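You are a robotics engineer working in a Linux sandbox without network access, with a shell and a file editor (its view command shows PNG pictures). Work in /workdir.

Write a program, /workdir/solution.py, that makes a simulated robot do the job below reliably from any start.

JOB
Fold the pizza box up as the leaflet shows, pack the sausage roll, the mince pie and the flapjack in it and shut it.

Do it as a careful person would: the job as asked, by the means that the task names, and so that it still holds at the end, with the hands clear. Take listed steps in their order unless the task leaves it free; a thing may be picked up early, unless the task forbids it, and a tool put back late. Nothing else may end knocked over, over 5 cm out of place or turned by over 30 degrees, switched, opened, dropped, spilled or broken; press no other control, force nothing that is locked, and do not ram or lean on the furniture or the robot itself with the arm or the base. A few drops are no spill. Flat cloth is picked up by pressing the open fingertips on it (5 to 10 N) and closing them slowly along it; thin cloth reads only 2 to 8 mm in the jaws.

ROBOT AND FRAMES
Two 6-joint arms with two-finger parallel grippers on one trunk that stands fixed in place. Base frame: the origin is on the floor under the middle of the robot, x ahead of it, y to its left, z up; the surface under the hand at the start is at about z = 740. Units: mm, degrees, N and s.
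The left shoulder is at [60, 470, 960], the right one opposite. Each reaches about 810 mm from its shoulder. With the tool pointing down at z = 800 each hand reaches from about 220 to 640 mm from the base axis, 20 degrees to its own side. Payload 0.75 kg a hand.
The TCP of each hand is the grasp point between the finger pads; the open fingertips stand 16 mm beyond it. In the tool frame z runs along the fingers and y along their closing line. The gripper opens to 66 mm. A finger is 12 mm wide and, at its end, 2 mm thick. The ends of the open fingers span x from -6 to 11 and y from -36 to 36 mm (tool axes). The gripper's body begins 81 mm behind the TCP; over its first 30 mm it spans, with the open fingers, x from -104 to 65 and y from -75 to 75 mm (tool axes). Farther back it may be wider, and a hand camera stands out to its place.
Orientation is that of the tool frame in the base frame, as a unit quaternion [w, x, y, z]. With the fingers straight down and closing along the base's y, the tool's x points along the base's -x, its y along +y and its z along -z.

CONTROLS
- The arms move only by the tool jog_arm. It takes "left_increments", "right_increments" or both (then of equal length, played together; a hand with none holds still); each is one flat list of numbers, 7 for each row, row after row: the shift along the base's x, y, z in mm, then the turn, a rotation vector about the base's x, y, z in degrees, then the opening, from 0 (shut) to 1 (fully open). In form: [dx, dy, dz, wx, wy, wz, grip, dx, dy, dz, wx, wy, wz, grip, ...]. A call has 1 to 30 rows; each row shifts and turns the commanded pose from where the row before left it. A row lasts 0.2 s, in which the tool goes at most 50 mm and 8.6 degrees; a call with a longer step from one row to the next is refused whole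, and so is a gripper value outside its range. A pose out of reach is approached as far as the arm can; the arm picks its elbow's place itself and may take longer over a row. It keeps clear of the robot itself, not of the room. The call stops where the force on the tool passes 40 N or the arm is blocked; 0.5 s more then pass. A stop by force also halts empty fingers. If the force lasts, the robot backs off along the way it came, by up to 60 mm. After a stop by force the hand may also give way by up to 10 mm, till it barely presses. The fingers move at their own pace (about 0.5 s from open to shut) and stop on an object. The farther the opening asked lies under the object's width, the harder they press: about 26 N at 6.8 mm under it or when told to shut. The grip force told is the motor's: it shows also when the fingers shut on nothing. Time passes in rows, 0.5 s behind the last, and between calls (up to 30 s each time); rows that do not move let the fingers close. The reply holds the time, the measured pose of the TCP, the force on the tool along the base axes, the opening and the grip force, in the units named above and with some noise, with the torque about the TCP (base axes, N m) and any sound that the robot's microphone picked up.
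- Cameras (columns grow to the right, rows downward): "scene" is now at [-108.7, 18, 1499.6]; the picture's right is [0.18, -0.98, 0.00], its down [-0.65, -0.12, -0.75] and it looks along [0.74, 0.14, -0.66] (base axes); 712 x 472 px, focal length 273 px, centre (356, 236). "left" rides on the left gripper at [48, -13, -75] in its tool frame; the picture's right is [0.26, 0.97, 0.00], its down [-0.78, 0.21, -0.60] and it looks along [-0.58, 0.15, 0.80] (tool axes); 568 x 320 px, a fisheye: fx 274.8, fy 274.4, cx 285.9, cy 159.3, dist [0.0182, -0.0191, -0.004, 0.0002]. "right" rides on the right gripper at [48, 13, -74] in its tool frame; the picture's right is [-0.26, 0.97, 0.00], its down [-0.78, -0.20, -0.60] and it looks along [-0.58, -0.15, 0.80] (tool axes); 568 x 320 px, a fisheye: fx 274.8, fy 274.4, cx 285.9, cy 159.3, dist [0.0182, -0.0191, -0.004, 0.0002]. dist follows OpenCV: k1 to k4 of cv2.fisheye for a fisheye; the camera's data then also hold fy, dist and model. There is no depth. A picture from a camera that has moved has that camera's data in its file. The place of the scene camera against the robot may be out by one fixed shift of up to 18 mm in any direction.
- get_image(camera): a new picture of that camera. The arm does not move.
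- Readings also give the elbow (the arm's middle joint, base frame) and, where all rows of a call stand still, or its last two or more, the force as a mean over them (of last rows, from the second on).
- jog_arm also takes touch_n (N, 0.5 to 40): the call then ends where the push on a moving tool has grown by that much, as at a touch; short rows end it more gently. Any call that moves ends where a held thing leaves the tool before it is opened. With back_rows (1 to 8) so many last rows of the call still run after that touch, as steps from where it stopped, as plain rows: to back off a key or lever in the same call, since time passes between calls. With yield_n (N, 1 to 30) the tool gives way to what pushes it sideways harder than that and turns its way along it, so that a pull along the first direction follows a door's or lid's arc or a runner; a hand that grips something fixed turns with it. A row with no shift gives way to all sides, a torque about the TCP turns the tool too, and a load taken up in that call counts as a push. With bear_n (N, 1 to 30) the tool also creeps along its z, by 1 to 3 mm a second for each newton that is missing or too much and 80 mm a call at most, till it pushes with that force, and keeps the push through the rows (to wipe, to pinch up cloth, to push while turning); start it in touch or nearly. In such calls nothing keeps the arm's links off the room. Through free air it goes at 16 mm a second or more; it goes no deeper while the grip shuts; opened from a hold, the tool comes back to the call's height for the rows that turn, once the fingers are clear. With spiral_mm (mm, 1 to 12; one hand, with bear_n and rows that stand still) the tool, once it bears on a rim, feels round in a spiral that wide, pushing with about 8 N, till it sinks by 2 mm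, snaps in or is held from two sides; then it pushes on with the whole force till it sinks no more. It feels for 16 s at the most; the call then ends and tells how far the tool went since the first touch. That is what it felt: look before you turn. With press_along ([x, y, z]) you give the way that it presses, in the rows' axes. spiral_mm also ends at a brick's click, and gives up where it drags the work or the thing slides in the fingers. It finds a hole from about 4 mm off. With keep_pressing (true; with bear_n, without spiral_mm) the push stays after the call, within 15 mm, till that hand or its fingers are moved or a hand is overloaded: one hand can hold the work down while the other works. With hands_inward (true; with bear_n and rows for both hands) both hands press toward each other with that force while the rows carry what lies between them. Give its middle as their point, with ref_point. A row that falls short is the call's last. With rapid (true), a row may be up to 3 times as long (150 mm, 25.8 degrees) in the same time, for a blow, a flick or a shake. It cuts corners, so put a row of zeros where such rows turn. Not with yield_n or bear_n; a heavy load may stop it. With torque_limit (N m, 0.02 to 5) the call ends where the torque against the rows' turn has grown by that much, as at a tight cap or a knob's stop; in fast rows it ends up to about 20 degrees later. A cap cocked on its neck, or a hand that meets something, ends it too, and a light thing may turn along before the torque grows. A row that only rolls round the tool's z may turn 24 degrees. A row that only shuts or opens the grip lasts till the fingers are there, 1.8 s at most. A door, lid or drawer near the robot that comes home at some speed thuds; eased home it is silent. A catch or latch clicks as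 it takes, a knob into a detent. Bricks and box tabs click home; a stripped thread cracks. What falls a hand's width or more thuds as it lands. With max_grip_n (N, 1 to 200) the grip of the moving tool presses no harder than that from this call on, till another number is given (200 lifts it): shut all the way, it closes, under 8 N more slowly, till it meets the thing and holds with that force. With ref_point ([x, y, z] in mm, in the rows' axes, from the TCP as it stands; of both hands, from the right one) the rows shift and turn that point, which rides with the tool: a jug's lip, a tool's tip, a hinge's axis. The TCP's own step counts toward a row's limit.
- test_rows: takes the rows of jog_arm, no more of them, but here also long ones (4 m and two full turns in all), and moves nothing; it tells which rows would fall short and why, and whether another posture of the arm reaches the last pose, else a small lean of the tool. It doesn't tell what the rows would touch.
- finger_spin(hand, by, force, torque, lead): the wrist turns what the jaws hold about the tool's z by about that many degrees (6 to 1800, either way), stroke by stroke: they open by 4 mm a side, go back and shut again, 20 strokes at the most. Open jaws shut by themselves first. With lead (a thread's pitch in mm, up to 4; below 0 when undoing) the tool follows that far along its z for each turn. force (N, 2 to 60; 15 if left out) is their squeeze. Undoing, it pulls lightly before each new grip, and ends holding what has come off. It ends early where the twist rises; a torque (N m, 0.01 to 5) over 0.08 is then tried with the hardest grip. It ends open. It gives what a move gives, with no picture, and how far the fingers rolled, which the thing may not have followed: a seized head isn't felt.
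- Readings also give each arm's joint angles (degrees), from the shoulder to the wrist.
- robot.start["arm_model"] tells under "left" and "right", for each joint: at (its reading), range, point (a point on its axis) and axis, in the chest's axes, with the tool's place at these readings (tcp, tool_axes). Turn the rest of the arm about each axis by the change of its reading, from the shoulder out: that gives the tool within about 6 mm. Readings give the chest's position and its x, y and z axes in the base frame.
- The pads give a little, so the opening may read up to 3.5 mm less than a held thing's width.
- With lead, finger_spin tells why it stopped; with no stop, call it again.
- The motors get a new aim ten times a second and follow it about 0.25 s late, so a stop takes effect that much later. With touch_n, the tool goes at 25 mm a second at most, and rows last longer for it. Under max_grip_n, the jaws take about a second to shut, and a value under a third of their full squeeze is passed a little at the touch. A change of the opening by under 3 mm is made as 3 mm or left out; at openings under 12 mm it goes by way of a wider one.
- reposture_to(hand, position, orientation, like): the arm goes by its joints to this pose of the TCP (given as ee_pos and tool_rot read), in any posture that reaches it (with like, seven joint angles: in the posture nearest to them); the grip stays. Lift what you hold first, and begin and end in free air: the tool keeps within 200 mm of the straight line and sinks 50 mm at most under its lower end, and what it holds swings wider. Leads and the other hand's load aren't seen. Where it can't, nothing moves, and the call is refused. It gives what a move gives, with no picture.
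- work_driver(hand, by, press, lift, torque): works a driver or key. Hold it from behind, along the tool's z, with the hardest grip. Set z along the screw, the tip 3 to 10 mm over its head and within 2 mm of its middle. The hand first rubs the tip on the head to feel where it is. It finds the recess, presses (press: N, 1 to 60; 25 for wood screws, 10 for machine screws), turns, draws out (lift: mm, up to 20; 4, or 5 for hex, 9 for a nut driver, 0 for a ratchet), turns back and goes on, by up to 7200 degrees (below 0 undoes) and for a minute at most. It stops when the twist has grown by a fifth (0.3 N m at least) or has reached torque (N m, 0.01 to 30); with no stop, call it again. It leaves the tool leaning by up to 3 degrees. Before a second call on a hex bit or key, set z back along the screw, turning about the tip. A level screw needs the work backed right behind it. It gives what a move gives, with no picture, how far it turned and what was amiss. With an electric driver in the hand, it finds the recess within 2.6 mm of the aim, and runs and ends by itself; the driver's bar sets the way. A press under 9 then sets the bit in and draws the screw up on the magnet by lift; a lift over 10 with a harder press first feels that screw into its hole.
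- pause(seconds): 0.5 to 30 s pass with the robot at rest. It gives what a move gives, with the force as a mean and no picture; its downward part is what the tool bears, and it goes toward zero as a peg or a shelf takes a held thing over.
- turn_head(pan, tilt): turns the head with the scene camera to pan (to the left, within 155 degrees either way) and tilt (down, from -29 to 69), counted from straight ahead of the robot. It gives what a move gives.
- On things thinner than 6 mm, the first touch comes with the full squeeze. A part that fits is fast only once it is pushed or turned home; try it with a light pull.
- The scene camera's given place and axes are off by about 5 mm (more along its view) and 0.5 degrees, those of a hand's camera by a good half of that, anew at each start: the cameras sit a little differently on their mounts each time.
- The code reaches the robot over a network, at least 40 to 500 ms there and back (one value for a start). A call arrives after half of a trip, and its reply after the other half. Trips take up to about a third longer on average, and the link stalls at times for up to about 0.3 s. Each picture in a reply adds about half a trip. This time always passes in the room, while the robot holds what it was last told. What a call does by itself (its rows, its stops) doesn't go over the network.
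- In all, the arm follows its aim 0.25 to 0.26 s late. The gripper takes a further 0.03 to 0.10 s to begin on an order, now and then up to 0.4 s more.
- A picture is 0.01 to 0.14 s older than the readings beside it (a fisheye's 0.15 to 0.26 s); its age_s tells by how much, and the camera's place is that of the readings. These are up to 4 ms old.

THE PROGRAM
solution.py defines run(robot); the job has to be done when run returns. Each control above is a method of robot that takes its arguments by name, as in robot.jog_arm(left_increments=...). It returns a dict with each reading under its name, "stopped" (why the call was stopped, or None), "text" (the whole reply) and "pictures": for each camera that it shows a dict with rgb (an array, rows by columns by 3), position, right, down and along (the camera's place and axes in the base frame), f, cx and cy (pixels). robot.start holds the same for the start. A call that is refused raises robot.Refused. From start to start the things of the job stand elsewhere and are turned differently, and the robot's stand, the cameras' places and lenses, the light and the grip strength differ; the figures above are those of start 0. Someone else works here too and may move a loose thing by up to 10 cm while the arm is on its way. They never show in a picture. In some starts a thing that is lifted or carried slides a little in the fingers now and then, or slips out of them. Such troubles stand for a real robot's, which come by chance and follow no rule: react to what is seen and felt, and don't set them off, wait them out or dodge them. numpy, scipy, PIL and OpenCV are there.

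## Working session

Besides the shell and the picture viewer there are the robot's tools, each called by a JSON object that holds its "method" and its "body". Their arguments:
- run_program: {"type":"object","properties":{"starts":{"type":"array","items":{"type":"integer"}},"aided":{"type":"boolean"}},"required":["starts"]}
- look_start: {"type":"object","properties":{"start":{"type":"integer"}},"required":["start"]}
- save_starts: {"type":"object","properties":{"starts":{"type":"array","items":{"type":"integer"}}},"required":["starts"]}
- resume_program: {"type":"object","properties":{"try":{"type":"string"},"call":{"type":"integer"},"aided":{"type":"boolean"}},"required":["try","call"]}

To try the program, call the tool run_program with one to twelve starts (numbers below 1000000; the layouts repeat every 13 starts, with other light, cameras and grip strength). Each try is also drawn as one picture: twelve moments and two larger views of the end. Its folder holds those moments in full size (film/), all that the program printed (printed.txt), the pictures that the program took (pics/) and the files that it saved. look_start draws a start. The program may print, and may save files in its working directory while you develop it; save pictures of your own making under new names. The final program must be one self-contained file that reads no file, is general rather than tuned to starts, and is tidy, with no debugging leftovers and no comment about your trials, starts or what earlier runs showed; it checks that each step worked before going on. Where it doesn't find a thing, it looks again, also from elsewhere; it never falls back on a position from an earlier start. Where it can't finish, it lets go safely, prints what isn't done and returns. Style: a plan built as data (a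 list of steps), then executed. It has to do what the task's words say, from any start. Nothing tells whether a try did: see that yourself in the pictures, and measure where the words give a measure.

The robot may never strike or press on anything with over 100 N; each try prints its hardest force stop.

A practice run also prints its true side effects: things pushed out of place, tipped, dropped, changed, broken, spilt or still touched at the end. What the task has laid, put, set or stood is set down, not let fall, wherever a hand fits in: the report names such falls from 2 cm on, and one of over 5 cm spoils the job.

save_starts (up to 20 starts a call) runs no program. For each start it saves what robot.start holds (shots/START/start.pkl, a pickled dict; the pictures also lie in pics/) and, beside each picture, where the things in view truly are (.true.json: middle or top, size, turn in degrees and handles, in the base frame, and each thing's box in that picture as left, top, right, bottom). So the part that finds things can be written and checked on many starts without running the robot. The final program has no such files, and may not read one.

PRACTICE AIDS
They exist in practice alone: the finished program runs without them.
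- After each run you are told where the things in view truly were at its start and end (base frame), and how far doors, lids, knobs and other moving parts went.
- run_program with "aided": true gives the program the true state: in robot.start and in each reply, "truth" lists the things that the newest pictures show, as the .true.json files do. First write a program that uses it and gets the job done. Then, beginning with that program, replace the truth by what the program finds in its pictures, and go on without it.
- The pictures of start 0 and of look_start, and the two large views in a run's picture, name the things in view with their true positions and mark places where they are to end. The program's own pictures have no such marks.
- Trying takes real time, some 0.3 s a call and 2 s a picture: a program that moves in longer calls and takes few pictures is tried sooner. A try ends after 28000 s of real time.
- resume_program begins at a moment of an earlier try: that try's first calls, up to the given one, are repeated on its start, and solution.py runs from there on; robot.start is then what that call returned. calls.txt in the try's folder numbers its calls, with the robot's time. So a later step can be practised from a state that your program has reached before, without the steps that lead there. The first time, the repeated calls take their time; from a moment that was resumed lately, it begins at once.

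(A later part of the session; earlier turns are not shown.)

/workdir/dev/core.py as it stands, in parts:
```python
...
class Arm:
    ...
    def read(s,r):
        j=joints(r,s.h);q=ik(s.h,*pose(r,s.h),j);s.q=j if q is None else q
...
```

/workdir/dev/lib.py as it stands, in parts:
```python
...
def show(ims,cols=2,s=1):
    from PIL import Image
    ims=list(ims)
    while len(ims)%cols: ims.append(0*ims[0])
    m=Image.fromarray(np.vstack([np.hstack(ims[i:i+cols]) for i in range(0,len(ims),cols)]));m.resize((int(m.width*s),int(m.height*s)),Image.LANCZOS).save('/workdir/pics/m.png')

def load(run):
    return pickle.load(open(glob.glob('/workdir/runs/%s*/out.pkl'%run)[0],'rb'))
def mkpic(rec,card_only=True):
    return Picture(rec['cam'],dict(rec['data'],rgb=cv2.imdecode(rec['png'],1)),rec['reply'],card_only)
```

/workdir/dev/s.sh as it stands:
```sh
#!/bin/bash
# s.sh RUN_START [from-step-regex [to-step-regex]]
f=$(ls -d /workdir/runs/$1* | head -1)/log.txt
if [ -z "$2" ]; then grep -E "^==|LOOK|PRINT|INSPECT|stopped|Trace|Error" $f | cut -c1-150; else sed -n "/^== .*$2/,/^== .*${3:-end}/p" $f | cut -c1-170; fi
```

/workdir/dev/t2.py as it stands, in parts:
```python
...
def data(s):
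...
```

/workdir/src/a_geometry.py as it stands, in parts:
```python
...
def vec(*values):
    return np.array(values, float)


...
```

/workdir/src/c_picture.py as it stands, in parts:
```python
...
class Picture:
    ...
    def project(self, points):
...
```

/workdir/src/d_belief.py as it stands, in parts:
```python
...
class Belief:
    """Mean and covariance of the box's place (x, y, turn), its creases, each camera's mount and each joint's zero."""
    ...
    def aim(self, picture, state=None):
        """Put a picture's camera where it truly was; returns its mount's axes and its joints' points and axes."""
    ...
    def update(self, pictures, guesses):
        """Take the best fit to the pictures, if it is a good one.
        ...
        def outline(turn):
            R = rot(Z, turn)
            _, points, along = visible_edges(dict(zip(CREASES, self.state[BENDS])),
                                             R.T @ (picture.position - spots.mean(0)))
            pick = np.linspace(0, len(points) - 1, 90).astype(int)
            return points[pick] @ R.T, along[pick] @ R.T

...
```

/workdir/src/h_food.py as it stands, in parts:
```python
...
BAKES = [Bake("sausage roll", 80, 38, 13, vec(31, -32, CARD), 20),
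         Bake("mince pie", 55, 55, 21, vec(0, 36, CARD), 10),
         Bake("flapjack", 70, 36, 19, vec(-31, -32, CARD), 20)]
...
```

{"method": "run_program", "body": {"starts": [4,0,6,2], "aided": true}}

```text
start 4: the program ran to its end; ended at 974 s after 441 calls; force stops 0; side effects: none; picture: runs/060_start4/film.png
truly, at the start (base frame, mm): pizza box middle [397.0, -62.0, 742.0], turned 180.0 degrees; sausage roll middle [317.0, 378.0, 759.0], turned -167.0 degrees; pizza box inside top [397.0, -63.0, 743.0], turned 180.0 degrees; mince pie middle [330.0, 294.0, 759.0], turned -171.0 degrees; flapjack middle [343.0, 210.0, 757.0], turned -176.0 degrees; pizza box right front ear middle [294.0, 51.0, 742.0], turned to 0.0 degrees (shut 90.0, open 0.0); pizza box right side middle [293.0, -61.0, 742.0], turned to -0.0 degrees (shut 90.0, open 0.0); pizza box front wall middle [398.0, 48.0, 742.0], turned to -0.0 degrees (shut 90.0, open 0.0); pizza box wall top middle [398.0, 74.0, 742.0], turned to 0.0 degrees (shut 90.0, open 0.0); pizza box inner wall middle [398.0, 99.0, 742.0], turned to 0.0 degrees (shut 90.0, open 0.0); slate board middle [330.0, 294.0, 744.0], turned -171.0 degrees; pizza box right back ear middle [293.0, -170.0, 742.0], turned to -0.0 degrees (shut 90.0, open 0.0); pizza box back wall middle [397.0, -171.0, 742.0], turned to -0.0 degrees (shut 90.0, open 0.0); pizza box left front ear middle [502.0, 49.0, 742.0], turned to 0.0 degrees (shut 90.0, open 0.0); pizza box left side middle [501.0, -62.0, 742.0], turned to -0.0 degrees (shut 90.0, open 0.0); pizza box left back ear middle [501.0, -171.0, 742.0], turned to -0.0 degrees (shut 90.0, open 0.0)
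truly, at the end (base frame, mm): pizza box middle [398.0, 20.0, 741.0], turned -179.0 degrees; sausage roll middle [317.0, 378.0, 759.0], turned -167.0 degrees; pizza box inside top [398.0, 18.0, 743.0], turned -179.0 degrees; mince pie middle [330.0, 294.0, 759.0], turned -171.0 degrees; flapjack middle [343.0, 210.0, 757.0], turned -176.0 degrees; pizza box lid flap middle [401.0, -188.0, 904.0], turned to 103.7 degrees (shut 90.0, open 0.0); pizza box wall top middle [397.0, 103.0, 787.0], turned to 78.8 degrees (shut 90.0, open 0.0); pizza box front wall middle [396.0, 106.0, 764.0], turned to 89.5 degrees (shut 90.0, open 0.0); pizza box right lid wing middle [313.0, -146.0, 844.0], turned to 56.0 degrees (shut 90.0, open 0.0); pizza box inner wall middle [397.0, 99.0, 766.0], turned to 100.1 degrees (shut 90.0, open 0.0); pizza box lid middle [400.0, -154.0, 833.0], turned to 13.3 degrees (shut 90.0, open 0.0); slate board middle [330.0, 294.0, 744.0], turned -171.0 degrees; pizza box left side middle [480.0, 21.0, 764.0], turned to 88.8 degrees (shut 90.0, open 0.0); pizza box right side middle [316.0, 18.0, 764.0], turned to 88.8 degrees (shut 90.0, open 0.0); pizza box left lid wing middle [487.0, -143.0, 844.0], turned to 55.5 degrees (shut 90.0, open 0.0); pizza box right back ear middle [342.0, -59.0, 764.0], turned to 103.0 degrees (shut 90.0, open 0.0)
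truly, parts that move: pizza box right front ear turns from 90 (shut) to 0 (open) degrees: 0 at the start, -23.7 to 165.3 on the way, 89.6 at the end; pizza box right side turns from 90 (shut) to 0 (open) degrees: -0 at the start, -0 to 144.4 on the way, 88.8 at the end; pizza box front wall turns from 90 (shut) to 0 (open) degrees: -0 at the start, -0 to 90.6 on the way, 89.5 at the end; pizza box wall top turns from 90 (shut) to 0 (open) degrees: 0 at the start, 0 to 97.2 on the way, 78.8 at the end; pizza box inner wall turns from 90 (shut) to 0 (open) degrees: 0 at the start, 0 to 110.3 on the way, 100.1 at the end; pizza box right back ear turns from 90 (shut) to 0 (open) degrees: -0 at the start, -23.6 to 172 on the way, 103 at the end; pizza box back wall turns from 90 (shut) to 0 (open) degrees: -0 at the start, -1.6 to 78.6 on the way, 38 at the end; pizza box left front ear turns from 90 (shut) to 0 (open) degrees: 0 at the start, -3.5 to 138.2 on the way, 89.6 at the end
1 1 1 1 1 1 1 1 1 1 1 1 1 1 1 1 1 1 4X

start 0: the program ran to its end; ended at 1211 s after 495 calls; force stops 0; side effects: none; picture: runs/060_start0/film.png
truly, at the start (base frame, mm): pizza box middle [434.0, -53.0, 742.0], turned 168.0 degrees; sausage roll middle [470.0, 212.0, 759.0], turned -8.0 degrees; pizza box inside top [434.0, -55.0, 743.0], turned 168.0 degrees; mince pie middle [487.0, 295.0, 759.0], turned -12.0 degrees; flapjack middle [505.0, 378.0, 757.0], turned -17.0 degrees; slate board middle [487.0, 295.0, 744.0], turned -12.0 degrees; pizza box right side middle [332.0, -31.0, 742.0], turned to -0.0 degrees (shut 90.0, open 0.0); pizza box right back ear middle [310.0, -137.0, 742.0], turned to -0.0 degrees (shut 90.0, open 0.0); pizza box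 back wall middle [411.0, -160.0, 742.0], turned to -0.0 degrees (shut 90.0, open 0.0); pizza box right front ear middle [356.0, 78.0, 742.0], turned to -0.0 degrees (shut 90.0, open 0.0); pizza box right lid wing middle [296.0, -244.0, 741.0], turned to 0.0 degrees (shut 90.0, open 0.0); pizza box front wall middle [458.0, 54.0, 742.0], turned to -0.0 degrees (shut 90.0, open 0.0); pizza box inner wall middle [469.0, 104.0, 742.0], turned to 0.0 degrees (shut 90.0, open 0.0); pizza box lid middle [389.0, -261.0, 741.0], turned to 0.0 degrees (shut 90.0, open 0.0); pizza box left side middle [536.0, -75.0, 742.0], turned to -0.0 degrees (shut 90.0, open 0.0); pizza box left back ear middle [513.0, -181.0, 742.0], turned to -0.0 degrees (shut 90.0, open 0.0)
truly, at the end (base frame, mm): pizza box middle [394.0, 21.0, 741.0], turned -179.0 degrees; sausage roll middle [423.0, -7.0, 754.0], turned -89.0 degrees; pizza box inside top [394.0, 20.0, 743.0], turned -179.0 degrees; mince pie middle [487.0, 295.0, 759.0], turned -12.0 degrees; flapjack middle [505.0, 378.0, 757.0], turned -17.0 degrees; pizza box lid flap middle [397.0, -188.0, 905.0], turned to 101.7 degrees (shut 90.0, open 0.0); pizza box wall top middle [393.0, 105.0, 787.0], turned to 77.5 degrees (shut 90.0, open 0.0); pizza box right lid wing middle [310.0, -144.0, 845.0], turned to 56.1 degrees (shut 90.0, open 0.0); pizza box front wall middle [393.0, 108.0, 764.0], turned to 89.5 degrees (shut 90.0, open 0.0); pizza box inner wall middle [393.0, 101.0, 766.0], turned to 101.4 degrees (shut 90.0, open 0.0); pizza box lid middle [396.0, -152.0, 834.0], turned to 9.9 degrees (shut 90.0, open 0.0); slate board middle [487.0, 295.0, 744.0], turned -12.0 degrees; pizza box left side middle [476.0, 22.0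, 764.0], turned to 88.7 degrees (shut 90.0, open 0.0); pizza box right side middle [312.0, 20.0, 764.0], turned to 88.7 degrees (shut 90.0, open 0.0); pizza box left lid wing middle [483.0, -141.0, 845.0], turned to 56.0 degrees (shut 90.0, open 0.0); pizza box right back ear middle [338.0, -57.0, 764.0], turned to 102.6 degrees (shut 90.0, open 0.0)
truly, parts that move: pizza box right side turns from 90 (shut) to 0 (open) degrees: -0 at the start, -0 to 146.3 on the way, 88.7 at the end; pizza box right back ear turns from 90 (shut) to 0 (open) degrees: -0 at the start, -27.9 to 171.9 on the way, 102.6 at the end; pizza box back wall turns from 90 (shut) to 0 (open) degrees: -0 at the start, -1.8 to 80.1 on the way, 40.5 at the end; pizza box right front ear turns from 90 (shut) to 0 (open) degrees: -0 at the start, -27.9 to 166.7 on the way, 89.6 at the end; pizza box right lid wing turns from 90 (shut) to 0 (open) degrees: 0 at the start, 0 to 61.2 on the way, 56.1 at the end; pizza box front wall turns from 90 (shut) to 0 (open) degrees: -0 at the start, -0 to 90.9 on the way, 89.5 at the end; pizza box inner wall turns from 90 (shut) to 0 (open) degrees: 0 at the start, 0 to 108.5 on the way, 101.4 at the end; pizza box lid turns from 90 (shut) to 0 (open) degrees: 0 at the start, -1.7 to 24.8 on the way, 9.9 at the end
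1 1 1 1 1 1 1 1 1 1 1 1 1 1 1 1 1 1 4X

start 6: the program ran to its end; ended at 683 s after 328 calls; force stops 2, the hardest at 48 N; side effects: none; picture: runs/060_start6/film.png
truly, at the start (base frame, mm): pizza box middle [453.0, -45.0, 742.0], turned -166.0 degrees; sausage roll middle [341.0, 336.0, 759.0], turned -112.0 degrees; pizza box inside top [453.0, -47.0, 743.0], turned -166.0 degrees; mince pie middle [417.0, 298.0, 759.0], turned -116.0 degrees; flapjack middle [493.0, 260.0, 757.0], turned -121.0 degrees; slate board middle [417.0, 298.0, 744.0], turned -116.0 degrees; pizza box right side middle [352.0, -70.0, 742.0], turned to -0.0 degrees (shut 90.0, open 0.0); pizza box right front ear middle [326.0, 39.0, 742.0], turned to 0.0 degrees (shut 90.0, open 0.0); pizza box inner wall middle [415.0, 111.0, 742.0], turned to 0.0 degrees (shut 90.0, open 0.0); pizza box right back ear middle [377.0, -175.0, 742.0], turned to -0.0 degrees (shut 90.0, open 0.0); pizza box wall top middle [421.0, 86.0, 742.0], turned to 0.0 degrees (shut 90.0, open 0.0); pizza box front wall middle [427.0, 61.0, 742.0], turned to -0.0 degrees (shut 90.0, open 0.0); pizza box left front ear middle [528.0, 88.0, 742.0], turned to 0.0 degrees (shut 90.0, open 0.0); pizza box back wall middle [479.0, -151.0, 742.0], turned to -0.0 degrees (shut 90.0, open 0.0); pizza box left side middle [554.0, -21.0, 742.0], turned to -0.0 degrees (shut 90.0, open 0.0); pizza box right lid wing middle [412.0, -278.0, 741.0], turned to 0.0 degrees (shut 90.0, open 0.0)
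truly, at the end (base frame, mm): pizza box middle [378.0, -52.0, 742.0], turned 179.0 degrees; sausage roll middle [341.0, 336.0, 759.0], turned -112.0 degrees; pizza box inside top [378.0, -53.0, 743.0], turned 179.0 degrees; mince pie middle [417.0, 298.0, 759.0], turned -116.0 degrees; flapjack middle [493.0, 260.0, 757.0], turned -121.0 degrees; pizza box inner wall middle [380.0, 45.0, 795.0], turned to 71.1 degrees (shut 90.0, open 0.0); pizza box wall top middle [380.0, 63.0, 780.0], turned to 26.6 degrees (shut 90.0, open 0.0); pizza box front wall middle [380.0, 49.0, 759.0], turned to 51.8 degrees (shut 90.0, open 0.0); pizza box left back ear middle [463.0, -161.0, 764.0], turned to -1.2 degrees (shut 90.0, open 0.0); pizza box left front ear middle [437.0, 36.0, 768.0], turned to 80.1 degrees (shut 90.0, open 0.0); pizza box lid middle [376.0, -265.0, 742.0], turned to -0.1 degrees (shut 90.0, open 0.0); pizza box right back ear middle [291.0, -159.0, 764.0], turned to -7.2 degrees (shut 90.0, open 0.0); pizza box back wall middle [377.0, -161.0, 742.0], turned to 0.0 degrees (shut 90.0, open 0.0); pizza box right front ear middle [325.0, 33.0, 766.0], turned to 88.6 degrees (shut 90.0, open 0.0); pizza box left lid wing middle [470.0, -269.0, 742.0], turned to 1.3 degrees (shut 90.0, open 0.0); pizza box right lid wing middle [281.0, -267.0, 742.0], turned to 0.1 degrees (shut 90.0, open 0.0)
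truly, parts that move: pizza box right side turns from 90 (shut) to 0 (open) degrees: -0 at the start, -0 to 142.7 on the way, 85.3 at the end; pizza box right front ear turns from 90 (shut) to 0 (open) degrees: 0 at the start, -18.9 to 163.6 on the way, 88.6 at the end; pizza box inner wall turns from 90 (shut) to 0 (open) degrees: 0 at the start, 0 to 120.3 on the way, 71.1 at the end; pizza box right back ear turns from 90 (shut) to 0 (open) degrees: -0 at the start, -18.9 to -0 on the way, -7.2 at the end; pizza box wall top turns from 90 (shut) to 0 (open) degrees: 0 at the start, 0 to 69.9 on the way, 26.6 at the end; pizza box front wall turns from 90 (shut) to 0 (open) degrees: -0 at the start, -0 to 92 on the way, 51.8 at the end; pizza box left front ear turns from 90 (shut) to 0 (open) degrees: 0 at the start, -2.1 to 133.8 on the way, 80.1 at the end; pizza box back wall turns from 90 (shut) to 0 (open) degrees: -0 at the start, -1.8 to 0.8 on the way, 0 at the end
1 1 1 1 1 1 1 1 1 1 4X

start 2: the program ran to its end; ended at 674 s after 321 calls; force stops 1, the hardest at 40 N; side effects: none; picture: runs/060_start2/film.png
truly, at the start (base frame, mm): pizza box middle [429.0, -110.0, 742.0], turned -159.0 degrees; sausage roll middle [474.0, 226.0, 759.0], turned -10.0 degrees; pizza box inside top [430.0, -112.0, 743.0], turned -159.0 degrees; mince pie middle [495.0, 308.0, 759.0], turned -14.0 degrees; flapjack middle [516.0, 391.0, 757.0], turned -19.0 degrees; slate board middle [495.0, 308.0, 744.0], turned -14.0 degrees; pizza box right front ear middle [292.0, -42.0, 742.0], turned to 0.0 degrees (shut 90.0, open 0.0); pizza box front wall middle [391.0, -8.0, 742.0], turned to -0.0 degrees (shut 90.0, open 0.0); pizza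 box wall top middle [381.0, 16.0, 742.0], turned to 0.0 degrees (shut 90.0, open 0.0); pizza box right side middle [331.0, -147.0, 742.0], turned to -0.0 degrees (shut 90.0, open 0.0); pizza box inner wall middle [373.0, 40.0, 742.0], turned to 0.0 degrees (shut 90.0, open 0.0); pizza box left front ear middle [487.0, 31.0, 742.0], turned to 0.0 degrees (shut 90.0, open 0.0); pizza box left side middle [526.0, -74.0, 742.0], turned to -0.0 degrees (shut 90.0, open 0.0); pizza box right back ear middle [370.0, -248.0, 742.0], turned to -0.0 degrees (shut 90.0, open 0.0); pizza box back wall middle [467.0, -212.0, 742.0], turned to -0.0 degrees (shut 90.0, open 0.0); pizza box left back ear middle [564.0, -175.0, 742.0], turned to -0.0 degrees (shut 90.0, open 0.0)
truly, at the end (base frame, mm): pizza box middle [390.0, -55.0, 742.0], turned 177.0 degrees; sausage roll middle [474.0, 226.0, 759.0], turned -10.0 degrees; pizza box inside top [390.0, -57.0, 743.0], turned 177.0 degrees; mince pie middle [495.0, 308.0, 759.0], turned -14.0 degrees; flapjack middle [516.0, 391.0, 757.0], turned -19.0 degrees; pizza box inner wall middle [398.0, 79.0, 797.0], turned to 12.4 degrees (shut 90.0, open 0.0); pizza box wall top middle [397.0, 67.0, 774.0], turned to 8.1 degrees (shut 90.0, open 0.0); pizza box lid middle [377.0, -268.0, 741.0], turned to 0.0 degrees (shut 90.0, open 0.0); pizza box left back ear middle [471.0, -169.0, 763.0], turned to -1.1 degrees (shut 90.0, open 0.0); pizza box right back ear middle [298.0, -158.0, 764.0], turned to -0.6 degrees (shut 90.0, open 0.0); pizza box back wall middle [383.0, -164.0, 742.0], turned to -0.0 degrees (shut 90.0, open 0.0); pizza box front wall middle [396.0, 48.0, 757.0], turned to 42.0 degrees (shut 90.0, open 0.0);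 pizza box left front ear middle [455.0, 30.0, 770.0], turned to 79.2 degrees (shut 90.0, open 0.0); pizza box right front ear middle [337.0, 28.0, 769.0], turned to 96.8 degrees (shut 90.0, open 0.0); pizza box left lid wing middle [471.0, -276.0, 742.0], turned to 1.3 degrees (shut 90.0, open 0.0); pizza box right lid wing middle [283.0, -265.0, 742.0], turned to 0.1 degrees (shut 90.0, open 0.0)
truly, parts that move: pizza box right front ear turns from 90 (shut) to 0 (open) degrees: 0 at the start, -9 to 161.8 on the way, 96.8 at the end; pizza box front wall turns from 90 (shut) to 0 (open) degrees: -0 at the start, -0 to 94.8 on the way, 42 at the end; pizza box wall top turns from 90 (shut) to 0 (open) degrees: 0 at the start, -8.6 to 60.5 on the way, 8.1 at the end; pizza box right side turns from 90 (shut) to 0 (open) degrees: -0 at the start, -0 to 138.7 on the way, 79.6 at the end; pizza box inner wall turns from 90 (shut) to 0 (open) degrees: 0 at the start, 0 to 32.6 on the way, 12.4 at the end; pizza box left front ear turns from 90 (shut) to 0 (open) degrees: 0 at the start, -3.5 to 133.5 on the way, 79.2 at the end; pizza box left side turns from 90 (shut) to 0 (open) degrees: -0 at the start, -0 to 136.1 on the way, 75.2 at the end; pizza box right back ear turns from 90 (shut) to 0 (open) degrees: -0 at the start, -8.9 to -0 on the way, -0.6 at the end
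1 1 2 1 1 1 1 1 1 1 3X
```

```bash
cd /workdir; dev/s.sh 060_start0 "roll the inner" "near back ear" | head -24; echo; dev/s.sh 060_start6 "front wall up" | head -48; echo; dev/s.sh 060_start2 "front wall up" | head -50
```

```text
== #224 roll the inner wall over the ears and lock it t=569.1
#227 land<press_bas r (-0,-28,9) e(-0,2,3) F(-7,-5,26) w19.5  
#230 lock_fron<counted l (-1,113,72) e(-1,-2,1) F(-6,8,2) w49.8  fr=90 ffe=90
#231 lock_fron<counted l (2,79,31) e(2,6,-4) F(-6,8,4) w38.2  to=77 in=56 ns=90 fs=88 nfe=94
#232 lock_fron<counted l (-4,79,10) e(-4,1,-4) F(-1,-0,6) w25.2  to=96 in=62 nfe=90
#233 lock_fron<counted l (0,85,11) e(0,5,-1) F(1,-2,-7) w8.4 b(4,1,-1,0) to=72 in=108
#234 lock_fron<counted l (1,86,10) e(1,6,-2) F(-12,20,4) w10.1 b(4,1,-1,0) to=76 in=104
#235 lock_fron<counted l (1,85,11) e(1,5,-1) F(7,-8,-5) w8.4 b(5,0,-1,0) 
#236 lock_fron<counted l (1,85,12) e(1,5,-0) F(7,-9,-3) w9.2 b(5,0,-1,0) to=73 in=108
#237 lock_fron<counted l (1,83,12) e(1,3,-0) F(9,-11,-5) w13.7 b(5,0,-1,0) 
#238 lock_fron<counted l (-0,86,11) e(-0,6,-1) F(-9,14,3) w8.4 b(4,1,-0,0) to=79 in=102
  #239 heard: click, click
#239 lock_fron<counted l (1,86,10) e(1,6,-2) F(-12,21,2) w11.3 b(5,0,-1,0) 
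#240 lock_fron<counted l (0,85,112) e(0,0,2) F(2,-2,-5) w43.7 b(5,0,-1,0) 
#249 LOOK look<look ok 76%/70%/1315 [389. -60.  -3.] d [-6.8 -1.6  0.1] fr=87/90 to=92/79 in=96/100 ns=86/~89 nfe=81/90 fs=91/~89 ffe=93/90
== #249 fold the near back ear in t=619.3

== #207 fold the front wall up t=480.9
#210 land<press_bas r (-1,-30,5) e(-1,-0,-1) F(-4,-4,21) w20.1  
#212 raise_fro<counted l (1,50,92) e(1,-0,-0) F(-6,12,1) w66.0  fr=91 to=8 in=6 fs=77 ffe=92
#213 raise_fro<counted l (3,123,128) e(3,-1,1) F(1,-0,-5) w65.7  fr=43 to=1 in=1 ffe=80
#221 LOOK look<look ok 79%/75%/1271 [382. -63.  -0.] d [3.3 1.  0.3] fr=45/43
== #221 roll the inner wall over the ears and lock it t=504.5
#224 land<press_bas r (-1,-31,5) e(-1,-1,-1) F(-5,-5,21) w20.1  
#227 lock_fron<counted l (0,115,73) e(0,-1,2) F(-5,7,2) w49.5  fr=87 to=4 ffe=89
#228 lock_fron<counted l (2,73,50) e(2,-1,14) F(-12,14,22) w38.4  fr=92 to=46 in=49 fs=83 nfe=118 ffe=105
  #229 stopped in row 5 (left hand): the force on the tool passed its limit at 48 N (the readings are from after the stop); the commanded pose is now the measured one
#229 lock_fron<counted l (3,70,51) e(3,-8,37) F(-1,3,-2) w35.4  to=53 in=46 nfe=105 ffe=96
PRINT roll the inner wall over the ears and lock it: stopped in row 5 (left hand): the force on the tool passed its limit at 48 N (the readings are from after the stop); 
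#230 let_go l (7,64,143) e(4,-6,13) F(2,-3,-5) w55.8  fr=51 to=26 in=24 fs=81 nfe=98 ffe=80
#231 let_go r (2,-28,138) e(3,2,8) F(-0,-1,-6) w39.9  
#239 LOOK look<look ok 79%/75%/1299 [384. -63.  -1.] d [4.  1.4 0.2] fr=46/51 to=59/26 in=-4/24 ns=81/~85 nfe=98/98 fs=83/~81 ffe=78/80
#242 land<press_bas r (-1,-30,5) e(-1,0,-1) F(-3,-5,22) w19.8  
#245 lock_fron<counted l (-1,85,59) e(-1,1,-1) F(-6,8,2) w49.5  fr=91 to=33 in=27 ffe=96
#246 lock_fron<counted l (1,78,31) e(1,4,-4) F(-5,7,5) w38.1  to=66 in=67 fs=87 nfe=93 ffe=93
#247 lock_fron<counted l (-5,77,8) e(-5,-1,-6) F(2,-5,3) w26.1  fr=88 to=70 in=89 nfe=89 ffe=89
#248 lock_fron<counted l (-4,84,6) e(-4,4,-6) F(-3,2,4) w8.4  in=111 ns=88
#249 lock_fron<counted l (-2,84,8) e(-2,4,-4) F(-11,21,2) w9.3 b(3,-1,-0,1) 
#250 lock_fron<counted l (-1,83,7) e(-1,3,-5) F(8,-12,-6) w8.4 b(3,-1,-1,0) to=63 in=117
#251 lock_fron<counted l (-1,83,8) e(-1,3,-4) F(9,-12,-8) w9.3 b(3,-1,-1,0) 
#252 lock_fron<counted l (-1,81,9) e(-1,1,-3) F(8,-11,-8) w14.1 b(3,-1,-0,0) to=57
#253 lock_fron<counted l (-2,84,8) e(-2,4,-4) F(-10,16,1) w8.4  to=62
#254 lock_fron<counted l (-0,85,10) e(-0,5,-2) F(-12,19,3) w10.8 b(4,-1,-1,1) 
#255 lock_fron<counted l (1,83,8) e(1,3,-4) F(8,-14,-8) w8.4 b(4,-1,-1,0) 
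#256 lock_fron<counted l (1,82,113) e(1,-3,3) F(4,-4,-5) w44.4  fr=52 to=33 in=70 ns=85 fs=81 ffe=80
#265 LOOK look<look ok 79%/74%/1330 [386. -62.  -1.] d [4.4 1.1 0. ] fr=46/52 to=81/33 in=25/70 ns=81/~85 nfe=91/88 fs=83/~81 ffe=80/80
#268 land<drag_blan l (-1,42,8) e(-1,-3,3) F(3,-4,15) w20.1  fr=32 to=41 in=84 fs=88
#271 land<drag_blan r (0,-241,5) e(0,-1,-0) F(0,1,10) w19.8  
#272 drag_blan<bring l (-11,52,8) e(-4,0,3) F(8,-8,7) w20.1 b(-6,8,1,0) 
#272 drag_blan<bring r (-3,-234,4) e(-1,-1,-1) F(-1,-7,11) w20.1 b(-6,8,1,0) 
#273 lift<drag_blan fr=41 to=38 in=70
#274 lift<drag_blan fs=81
#282 LOOK look<bring ok 77%/70%/1315 [377. -51.   0.] d [3.3 2.5 0.2] to=76/38 in=35/70
#285 land<press_bas r (-1,-30,5) e(-1,-0,-1) F(-2,-3,20) w19.8  
#288 lock_fron<counted l (3,75,37) e(3,-1,6) F(-7,8,9) w50.1  fr=79 to=41 in=73 fs=92 ffe=125
#289 lock_fron<counted l (3,73,44) e(3,-1,9) F(-8,12,18) w42.6  fr=82 to=21 in=92
  #290 stopped in row 7 (left hand): the force on the tool passed its limit at 40 N (the readings are from after the stop); the commanded pose is now the measured one
#290 lock_fron<counted l (3,71,40) e(3,-7,26) F(3,-2,-0) w43.8  to=18 in=72 fs=82 ffe=88
PRINT roll the inner wall over the ears and lock it: stopped in row 7 (left hand): the force on the tool passed its limit at 40 N (the readings are from after the stop); 
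#291 let_go l (7,64,149) e(3,-8,19) F(1,-2,-5) w64.2  fr=52 ffe=80
#292 let_go r (3,-27,136) e(3,3,6) F(-0,1,-6) w39.6  
#300 LOOK look<look ok 74%/70%/1277 [378. -51.   0.] d [3.2 1.2 0.1] fr=47/52 to=54/20 in=43/70 ns=81/~85 nfe=92/89 fs=83/~81 ffe=94/80
#303 land<press_bas r (-1,-32,5) e(-1,-2,-1) F(-7,-9,26) w20.1  
#306 lock_fron<counted l (1,76,38) e(1,0,0) F(-4,8,4) w50.1  fr=90 to=30 fs=88 ffe=119
#307 lock_fron<counted l (1,80,28) e(1,7,-7) F(-5,7,5) w37.2  fr=87 to=40 in=101 ffe=89

== #222 fold the front wall up t=504.0
#225 land<press_bas r (1,-30,6) e(1,-0,0) F(-7,-9,26) w20.0  
#227 raise_fro<counted l (1,50,93) e(1,-0,1) F(-6,11,1) w65.9  fr=91 to=7 in=6 fs=76 ffe=91
#228 raise_fro<counted l (0,125,128) e(0,1,0) F(-1,0,-6) w65.8  fr=43 to=1 in=1 ffe=79
#236 LOOK look<look ok 79%/75%/1314 [377. -63.  -2.] d [-6.6 -0.8 -0. ] fr=44/43
== #236 roll the inner wall over the ears and lock it t=528.3
#239 land<press_bas r (-0,-30,6) e(-0,0,0) F(-2,-5,22) w20.0  
#242 lock_fron<counted l (-0,114,73) e(-0,-1,2) F(-6,8,1) w49.6  fr=88 to=4 ffe=89
#243 lock_fron<counted l (0,73,50) e(0,-0,15) F(-14,17,25) w37.9  fr=92 to=57 in=33 fs=84 nfe=119 ffe=113
  #244 stopped in row 4 (left hand): the force on the tool passed its limit at 40 N (the readings are from after the stop); the commanded pose is now the measured one
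#244 lock_fron<counted l (0,71,52) e(0,-7,38) F(2,-3,2) w34.7  to=60 in=30
PRINT roll the inner wall over the ears and lock it: stopped in row 4 (left hand): the force on the tool passed its limit at 40 N (the readings are from after the stop); 
#245 let_go l (3,67,141) e(3,-4,11) F(1,-0,-5) w54.5  fr=51 to=31 in=13 fs=81 nfe=97 ffe=80
#246 let_go r (6,-25,137) e(5,5,7) F(1,1,-5) w39.8  
#254 LOOK look<look ok 74%/62%/1426 [378. -62.  -2.] d [-6.   0.5 -0.1] fr=47/51 to=76/31 in=100/13 ns=78/~83 nfe=100/97 fs=83/~81 ffe=88/80
#257 land<press_bas r (-0,-30,6) e(-0,0,0) F(-4,-4,21) w19.7  
#260 lock_fron<counted l (4,105,13) e(4,7,7) F(-15,19,23) w50.7  
#261 lock_fron<counted l (2,87,24) e(2,14,-12) F(-7,10,2) w37.8  fr=63 ffe=83
#262 lock_fron<counted l (-0,84,7) e(-0,6,-7) F(-4,7,6) w28.1  fr=74 ffe=85
#263 lock_fron<counted l (3,87,13) e(3,7,1) F(4,-3,1) w2.9  fr=85 to=10 in=8 fs=79 ffe=88
#264 lock_fron<counted l (3,86,13) e(3,6,1) F(-10,17,6) w2.9  fr=92 nfe=111 ffe=101
#265 lock_fron<counted l (3,87,13) e(3,7,1) F(6,-6,1) w2.7  fr=86 nfe=97 ffe=88
#266 lock_fron<counted l (3,89,13) e(3,9,1) F(6,-4,0) w2.7  fr=78
#267 lock_fron<counted l (4,90,13) e(4,10,1) F(5,-2,1) w2.7  fr=72 ffe=85
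#268 lock_fron<counted l (4,86,13) e(4,6,1) F(-10,15,7) w2.5 b(3,-1,-1,0) fr=87 to=7 ffe=89
#269 lock_fron<counted l (4,85,14) e(4,5,2) F(-8,16,5) w2.9 b(3,-1,-1,0) fr=94 to=10 nfe=124 ffe=109
#270 lock_fron<counted l (4,86,14) e(4,6,2) F(7,-8,-1) w2.7 b(3,-1,-1,0) fr=86 nfe=97 ffe=88
#271 lock_fron<counted l (1,86,112) e(1,1,2) F(-0,-0,-5) w44.4 b(3,-1,-1,0) fr=52 to=21 in=11 ffe=80
#280 LOOK look<look ok 76%/69%/1363 [381. -63.  -3.] d [-6.3  0.7  0.1] fr=51/52 to=71/21 in=101/11 ns=79/~82 nfe=97/97 fs=79/~77 ffe=84/79
#283 land<press_bas r (1,-29,6) e(1,1,0) F(-3,-5,24) w19.7  
#285 travel<lock_fron fr=55
#286 lock_fron<counted l (3,102,13) e(3,6,6) F(-14,17,20) w50.5  fr=52
#287 lock_fron<counted l (2,87,24) e(2,14,-11) F(-8,11,1) w38.1  fr=64
#288 lock_fron<counted l (-1,84,11) e(-1,6,-3) F(-7,8,13) w29.0  fr=75 to=17 ffe=85
#289 lock_fron<counted l (2,86,14) e(2,6,2) F(-3,4,14) w2.1  fr=91 to=-8 in=3 ffe=91
#290 lock_fron<counted l (2,86,14) e(2,6,2) F(-14,20,7) w2.5  fr=95 to=-2 in=8 fs=76 nfe=130 ffe=112
#291 lock_fron<counted l (2,87,14) e(2,7,2) F(5,-4,2) w2.1  fr=91 to=-8 nfe=97 ffe=91
#292 lock_fron<counted l (2,88,14) e(2,8,2) F(2,-1,4) w2.1  fr=83 ffe=88
#293 lock_fron<counted l (3,89,14) e(3,9,2) F(1,2,3) w2.1  fr=76
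#294 lock_fron<counted l (3,86,14) e(3,6,2) F(-12,17,9) w2.1 b(3,-1,-0,0) fr=91 ffe=90
#295 lock_fron<counted l (4,85,14) e(4,5,2) F(-9,15,6) w2.8 b(3,-1,-0,0) fr=95 to=-1 ns=80 nfe=127 ffe=112
#296 lock_fron<counted l (4,86,14) e(4,6,2) F(5,-6,0) w2.1 b(3,-1,-0,0) fr=90 to=-7 nfe=97 ffe=90
#297 lock_fron<counted l (1,85,111) e(1,0,1) F(0,-1,-5) w43.7 b(3,-1,-0,0) fr=54 to=8 in=12 ffe=80
#306 LOOK look<look ok 74%/70%/1347 [383. -65.  -4.] d [-6.5  0.4 -0.5] fr=52/53 to=68/8 in=100/12 ns=77/~80 nfe=100/97 fs=77/~75 ffe=78/79
#310 grip_fron<slide_tra l (-3,84,5) e(-3,1,-9) F(3,-4,8) w0.0  fr=42
PRINT roll the inner wall over the ears and lock it: the front wall is not in the fingers
#311 let_go l (-6,86,129) e(-3,3,-1) F(-0,-0,-5) w20.2 b(0,10,0,0) 
#312 let_go r (-31,-358,283) e(0,0,4) F(1,0,-4) w65.7 b(0,10,0,0) 
#319 LOOK look<look ok 76%/74%/1353 [383. -56.  -4.] d [-6.6 -0.5 -0.4] fr=39/42 to=75/8 in=100/12 ns=77/~80 nfe=96/97 fs=76/~75 ffe=77/79
#320 let_go l (4,179,197) e(3,-2,15) F(1,-0,-5) w65.9  
```

```bash
cd /workdir; dev/s.sh 060_start0 "near back ear" | grep -v "let_go\|land<\|held $" | head -75; echo; dev/s.sh 060_start4 "pack the" | head -16
```

```text
== #249 fold the near back ear in t=619.3
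#253 grip_fron<slide_tra l (-1,81,15) e(-1,-1,1) F(-5,4,16) w8.4 b(0,-4,0,0) 
#254 slide_tra<bring l (-12,168,15) e(1,-0,1) F(7,-7,-5) w8.4 b(-2,83,3,0) 
#255 free_fron<slide_tra l (0,84,104) e(0,2,0) F(-8,9,0) w40.3 b(-1,66,3,0) 
#262 LOOK look<bring ok 76%/68%/1361 [388.   6.   0.] d [-7.4 -1.7  0.3] to=95/79 in=93/100 nfe=79/90
#266 grip_fron<slide_tra l (-1,80,14) e(-1,-2,0) F(3,-5,16) w8.4 b(0,-5,0,0) 
#267 slide_tra<bring l (-2,101,15) e(1,-2,1) F(6,-9,-4) w8.4 b(-1,16,0,0) 
#268 free_fron<slide_tra l (0,82,105) e(0,-0,1) F(1,-1,-5) w40.3 b(-1,16,0,0) 
#275 LOOK look<bring ok 76%/69%/1338 [387.  23.   0.] d [-7.  -1.2  0. ] to=96/78 in=91/100 nfe=80/90
#281 fold_ear<counted r (-34,-58,17) e(-4,5,3) F(-3,-8,4) w39.3  nbe=172
#283 fold_ear<counted r (-28,-139,66) e(0,-1,-0) F(5,7,-6) w39.7  nbe=103
#292 LOOK look<look ok 76%/70%/1347 [387.  24.   0.] d [-7.3 -1.2  0. ] to=97/78 in=91/100 nfe=81/90 nbe=103/103
== #292 fold the far back ear in t=733.0
#298 fold_ear<counted r (31,-63,17) e(1,0,3) F(-9,-8,4) w39.5  fbe=156
#299 held fbe=161
#300 fold_ear<counted r (30,-138,67) e(2,-0,1) F(8,6,-5) w39.7  fbe=96
#309 LOOK look<look ok 76%/70%/1379 [387.  24.   0.] d [-7.3 -1.1  0.2] to=97/78 in=91/100 nfe=81/90 fbe=98/96
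== #309 fold the back wall up t=794.0
#313 grip_fron<raise_bac l (-2,83,14) e(-2,-0,0) F(-3,4,16) w8.4  
#314 raise_bac<counted l (-2,86,15) e(-2,0,0) F(6,-7,-4) w8.4 b(-1,0,0,11) 
#315 raise_bac<counted r (4,-276,44) e(4,-3,-0) F(-5,-5,4) w65.9 b(2,3,0,11) 
#316 raise_bac<counted l (2,86,14) e(2,3,0) F(-5,8,20) w8.4 b(3,1,0,0) li=8
#317 raise_bac<counted r (-1,14,223) e(-1,-1,1) F(-7,-11,-3) w65.9 b(4,1,0,0) li=24
#319 raise_bac<counted r (1,-251,245) e(1,0,1) F(3,0,-5) w65.9 b(4,0,0,0) ba=44 li=10
#320 free_fron<raise_bac l (-1,81,104) e(-1,-2,0) F(1,-3,-5) w40.3 b(5,-1,0,0) 
#327 LOOK look<look ok 75%/68%/1330 [391.  23.   1.] d [-7.9 -0.9  0.3] to=96/78 in=92/101 ba=41/~44 li=13/10 nfe=80/90
== #327 fold the far wing in t=862.6
#331 grip_fron<fold_wing l (-2,83,13) e(-2,0,-1) F(-3,2,12) w8.4  
#332 fold_wing<counted r (93,-181,137) e(0,-1,0) F(2,-1,4) w65.9  
#333 pinch<fold_wing r (94,-182,134) e(1,-2,-2) F(-4,-2,2) w2.1  fw=37
#335 fold_wing<counted r (99,-230,247) e(-1,-2,1) F(2,1,-5) w39.9  fw=56
#336 free_fron<fold_wing l (-0,81,104) e(-0,-2,-0) F(1,-2,-5) w40.3  
#344 LOOK look<look ok 75%/69%/1440 [391.  22.   1.] d [-8.1 -0.3  0.4] to=96/78 in=92/101 fw=53/56
== #344 fold the near wing in t=902.1
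#348 grip_fron<fold_wing l (-2,82,14) e(-2,-1,-0) F(-3,3,16) w8.4  
#349 fold_wing<counted r (-94,-181,136) e(-1,-1,-1) F(-4,-4,2) w65.9  
#350 pinch<fold_wing r (-94,-180,136) e(-1,0,-0) F(-3,-2,2) w2.1  ba=46 nw=37
#352 fold_wing<counted r (-98,-228,245) e(2,0,-2) F(-0,2,-5) w39.9  nw=56
#353 free_fron<fold_wing l (0,80,104) e(0,-2,0) F(1,-1,-6) w40.3  
#361 LOOK look<look ok 75%/70%/1494 [392.  19.   1.] d [-7.3 -0.6  0.2] to=96/78 in=92/101 nw=54/56
== #361 fold the flap in t=940.1
#365 grip_fron<slide_tra l (0,80,13) e(0,-3,-1) F(2,-4,14) w8.4 b(0,-5,0,0) ba=42
#366 slide_tra<bring l (-4,90,14) e(1,-1,0) F(6,-9,-6) w8.4 b(-6,5,-1,0) 
#367 free_fron<slide_tra l (2,83,104) e(2,0,-0) F(0,-1,-5) w40.3 b(-6,6,-1,0) 
#374 LOOK look<bring ok 76%/70%/1561 [386.  25.   0.] d [-7.2 -1.   0.2] to=95/78 in=93/101
#378 grip_fron<fold_flap l (2,82,14) e(2,-0,0) F(-1,1,15) w8.4  
#379 fold_flap<counted r (-1,-232,171) e(-1,1,4) F(0,-1,3) w65.9  
#380 pinch<fold_flap r (-0,-231,170) e(-0,2,3) F(-3,-2,3) w1.9  
#382 fold_flap<counted r (-6,-194,234) e(-0,0,-1) F(1,-0,-4) w39.9  fl=54
#383 free_fron<fold_flap l (-0,82,103) e(-0,-1,-1) F(1,-2,-5) w40.3  
#391 LOOK look<look ok 76%/72%/1532 [386.  24.   1.] d [-7.6 -0.4  0.4] to=95/78 in=93/101 ba=38/~41 fl=48/54
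== #391 crease the flap past square t=1001.7
#395 grip_fron<crease_fl l (-1,81,13) e(-1,-2,-1) F(-0,1,14) w8.4 b(0,-3,0,0) 
#397 crease_fl<counted r (-1,-106,190) e(-1,6,12) F(-7,-7,7) w7.6 b(0,-3,0,0) li=25 fl=166
#398 pinch<crease_fl r (-0,-105,190) e(-0,6,12) F(-6,-5,7) w7.3 b(0,-3,0,0) 
#399 held fl=169
#400 crease_fl<counted r (-2,-263,190) e(5,1,-1) F(7,2,-4) w65.7 b(0,-3,0,0) li=10 fl=102
#401 free_fron<crease_fl l (-1,81,106) e(-1,-2,2) F(0,-2,-6) w40.3 b(0,-3,0,0) 
#408 LOOK look<look ok 76%/71%/1537 [387.  20.   1.] d [-7.4 -1.2  0.2] to=95/78 in=93/101 ba=40/~40 fl=102/102
== #408 pack the sausage roll t=1076.5
#414 INSPECT sausage roll ok ['82%', '45%', '69%'] [469. 210. 745. 172.] from [ 1. -2. -3.  2.] err [ 6.8 -1.  -2.8  0.1] tilt 0
#415 pack<counted l (86,188,48) e(-0,-1,1) F(1,1,4) w65.9  
#417 INSPECT sausage roll ok ['72%', '20%', '59%'] [466. 211. 744. 172.] from [-4.  1. -2. -0.] err [ 2.9 -0.2 -4.5 -0.1] tilt 0
#418 pack<counted l (83,188,11) e(1,-2,2) F(-1,1,8) w65.7  
#419 pack<counted l (82,184,11) e(0,-5,2) F(-2,-0,7) w35.9  
#420 pack<counted l (81,189,45) e(-1,-1,-1) F(1,-1,-7) w33.6  
#421 pack<counted l (32,150,48) e(1,-0,0) F(-6,3,1) w33.6  
#422 pack<counted l (29,-31,66) e(-2,1,-0) F(-9,9,1) w33.6  
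#423 pack<counted l (28,-32,7) e(-3,0,-1) F(-4,5,5) w33.6  
#424 pack<counted l (33,-34,104) e(2,-2,1) F(3,-2,-5) w43.5  
#425 pack<counted l (32,-35,106) e(1,-3,3) F(2,-3,-4) w65.5  
#427 INSPECT sausage roll BAD ['73%', '40%', '77%'] [415. -16. 739.  91.] from [-3. -5. -4.  0.] err [-0.7 -8.  -3.9  0.2] tilt 0
#433 LOOK look<look ok 76%/70%/1521 [386.  20.   1.] d [-7.5 -1.   0.2] to=96/78 in=93/101
#439 INSPECT sausage roll BAD ['82%', '54%', '87%'] [497. 378. 747. 163.] from [-3. -2. -1.  3.] err [ 81.2 386.4   3.7  72. ] tilt 0
#442 INSPECT sausage roll ok ['76%', '58%', '65%'] [412.  -8. 749.  91.] from [ 4. -0.  1.  1.] err [-3.6 -0.4  6.1  0.1] tilt 0

== #359 pack the sausage roll t=881.2
#365 INSPECT sausage roll BAD ['84%', '52%', '86%'] [333. 212. 747.   3.] from [-3. -0. -1.  3.] err [  25.6 -167.    -0.6  -10.1] tilt 0
#368 INSPECT sausage roll ok ['80%', '46%', '75%'] [314. 380. 746.  12.] from [ 2.  0. -2.  2.] err [ 7.3  1.7 -2.2 -0.8] tilt 0
#369 pack<counted l (-67,360,49) e(2,-1,2) F(0,-1,3) w66.0  
#371 INSPECT sausage roll BAD ['64%', '38%', '57%'] [318. 381. 743.  13.] from [ 4.  1. -2.  0.] err [11.   2.4 -4.6 -0.4] tilt 0
PRINT pack the sausage roll: the sausage roll has moved
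#372 let_go l (-69,360,128) e(-1,-0,-2) F(0,0,-6) w66.0  
#373 let_go r (-91,-287,254) e(2,1,5) F(1,2,-5) w66.0  
#379 LOOK look<look ok 78%/75%/1539 [388.  21.   1.] d [-10.    0.7  -0.1] to=97/79 in=92/100
#385 INSPECT sausage roll BAD ['84%', '49%', '86%'] [333. 212. 747.   3.] from [ 1. -0. -1.  3.] err [  26.1 -166.8   -0.8   -9.8] tilt 0
#388 INSPECT sausage roll ok ['79%', '47%', '73%'] [314. 380. 746.  13.] from [ 2.  0. -2.  3.] err [ 7.1  1.8 -2.1 -0.5] tilt 0
#389 pack<counted l (-69,359,48) e(1,-1,0) F(-0,0,1) w66.0  
#391 INSPECT sausage roll BAD ['61%', '23%', '54%'] [316. 381. 743.  13.] from [ 2.  0. -3. -0.] err [ 8.9  1.9 -5.  -0.5] tilt 0
PRINT pack the sausage roll: the sausage roll has moved
#392 let_go l (-69,359,129) e(-1,-1,-1) F(1,0,-6) w66.0  
#393 let_go r (-88,-289,251) e(2,2,3) F(1,0,-5) w66.0  
```

```bash
cd /workdir; cat > dev/f1.py <<'E'
exec(open('dev/lib.py').read())
def food_truth(d,n):
    out={}
    for p in d['pics']:
        if p['n']<=n+3: out.update({k:v for k,v in p['truth'].items() if k in [b.name for b in BAKES]})
    return out
def offset(d,n):
    l=[l for l in d['looks'] if l['n']<=n][-1];return l['post'][0][:2]-l['box'][:2]
if __name__=='__main__':
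  ims=[]
  for run,ns in (('060_start0',(414,417,427,439)),('060_start4',(368,371))):
    d=load(run);P={p['n']:p for p in d['pics']}
    for n in ns:
        pic=mkpic(P[n],False);b=Belief();b.state=P[n]['state'];b.aim(pic);im=cv2.resize(pic.data['rgb'],None,fx=2,fy=2,interpolation=cv2.INTER_CUBIC)
        for k,t in food_truth(d,n-3).items():
            bk=[x for x in BAKES if x.name==k][0];c=vec(*t['centre'][:2]+offset(d,n),t['foot_top_z'][0]);pts,_=bk.outline(t['yaw']);pts[:,2]=0
            for h,col in((0,(0,0,255)),(t['foot_top_z'][1]-t['foot_top_z'][0],(0,160,0))):
                for x,y in (pic.project(c+pts+h*Z)*2+.5).astype(int): cv2.circle(im,(x,y),1,col,-1)
        ims.append(im[::-1,::-1][140:600,250:850])
  show(ims,3)
E
python dev/f1.py
```

```text
(no output)
```

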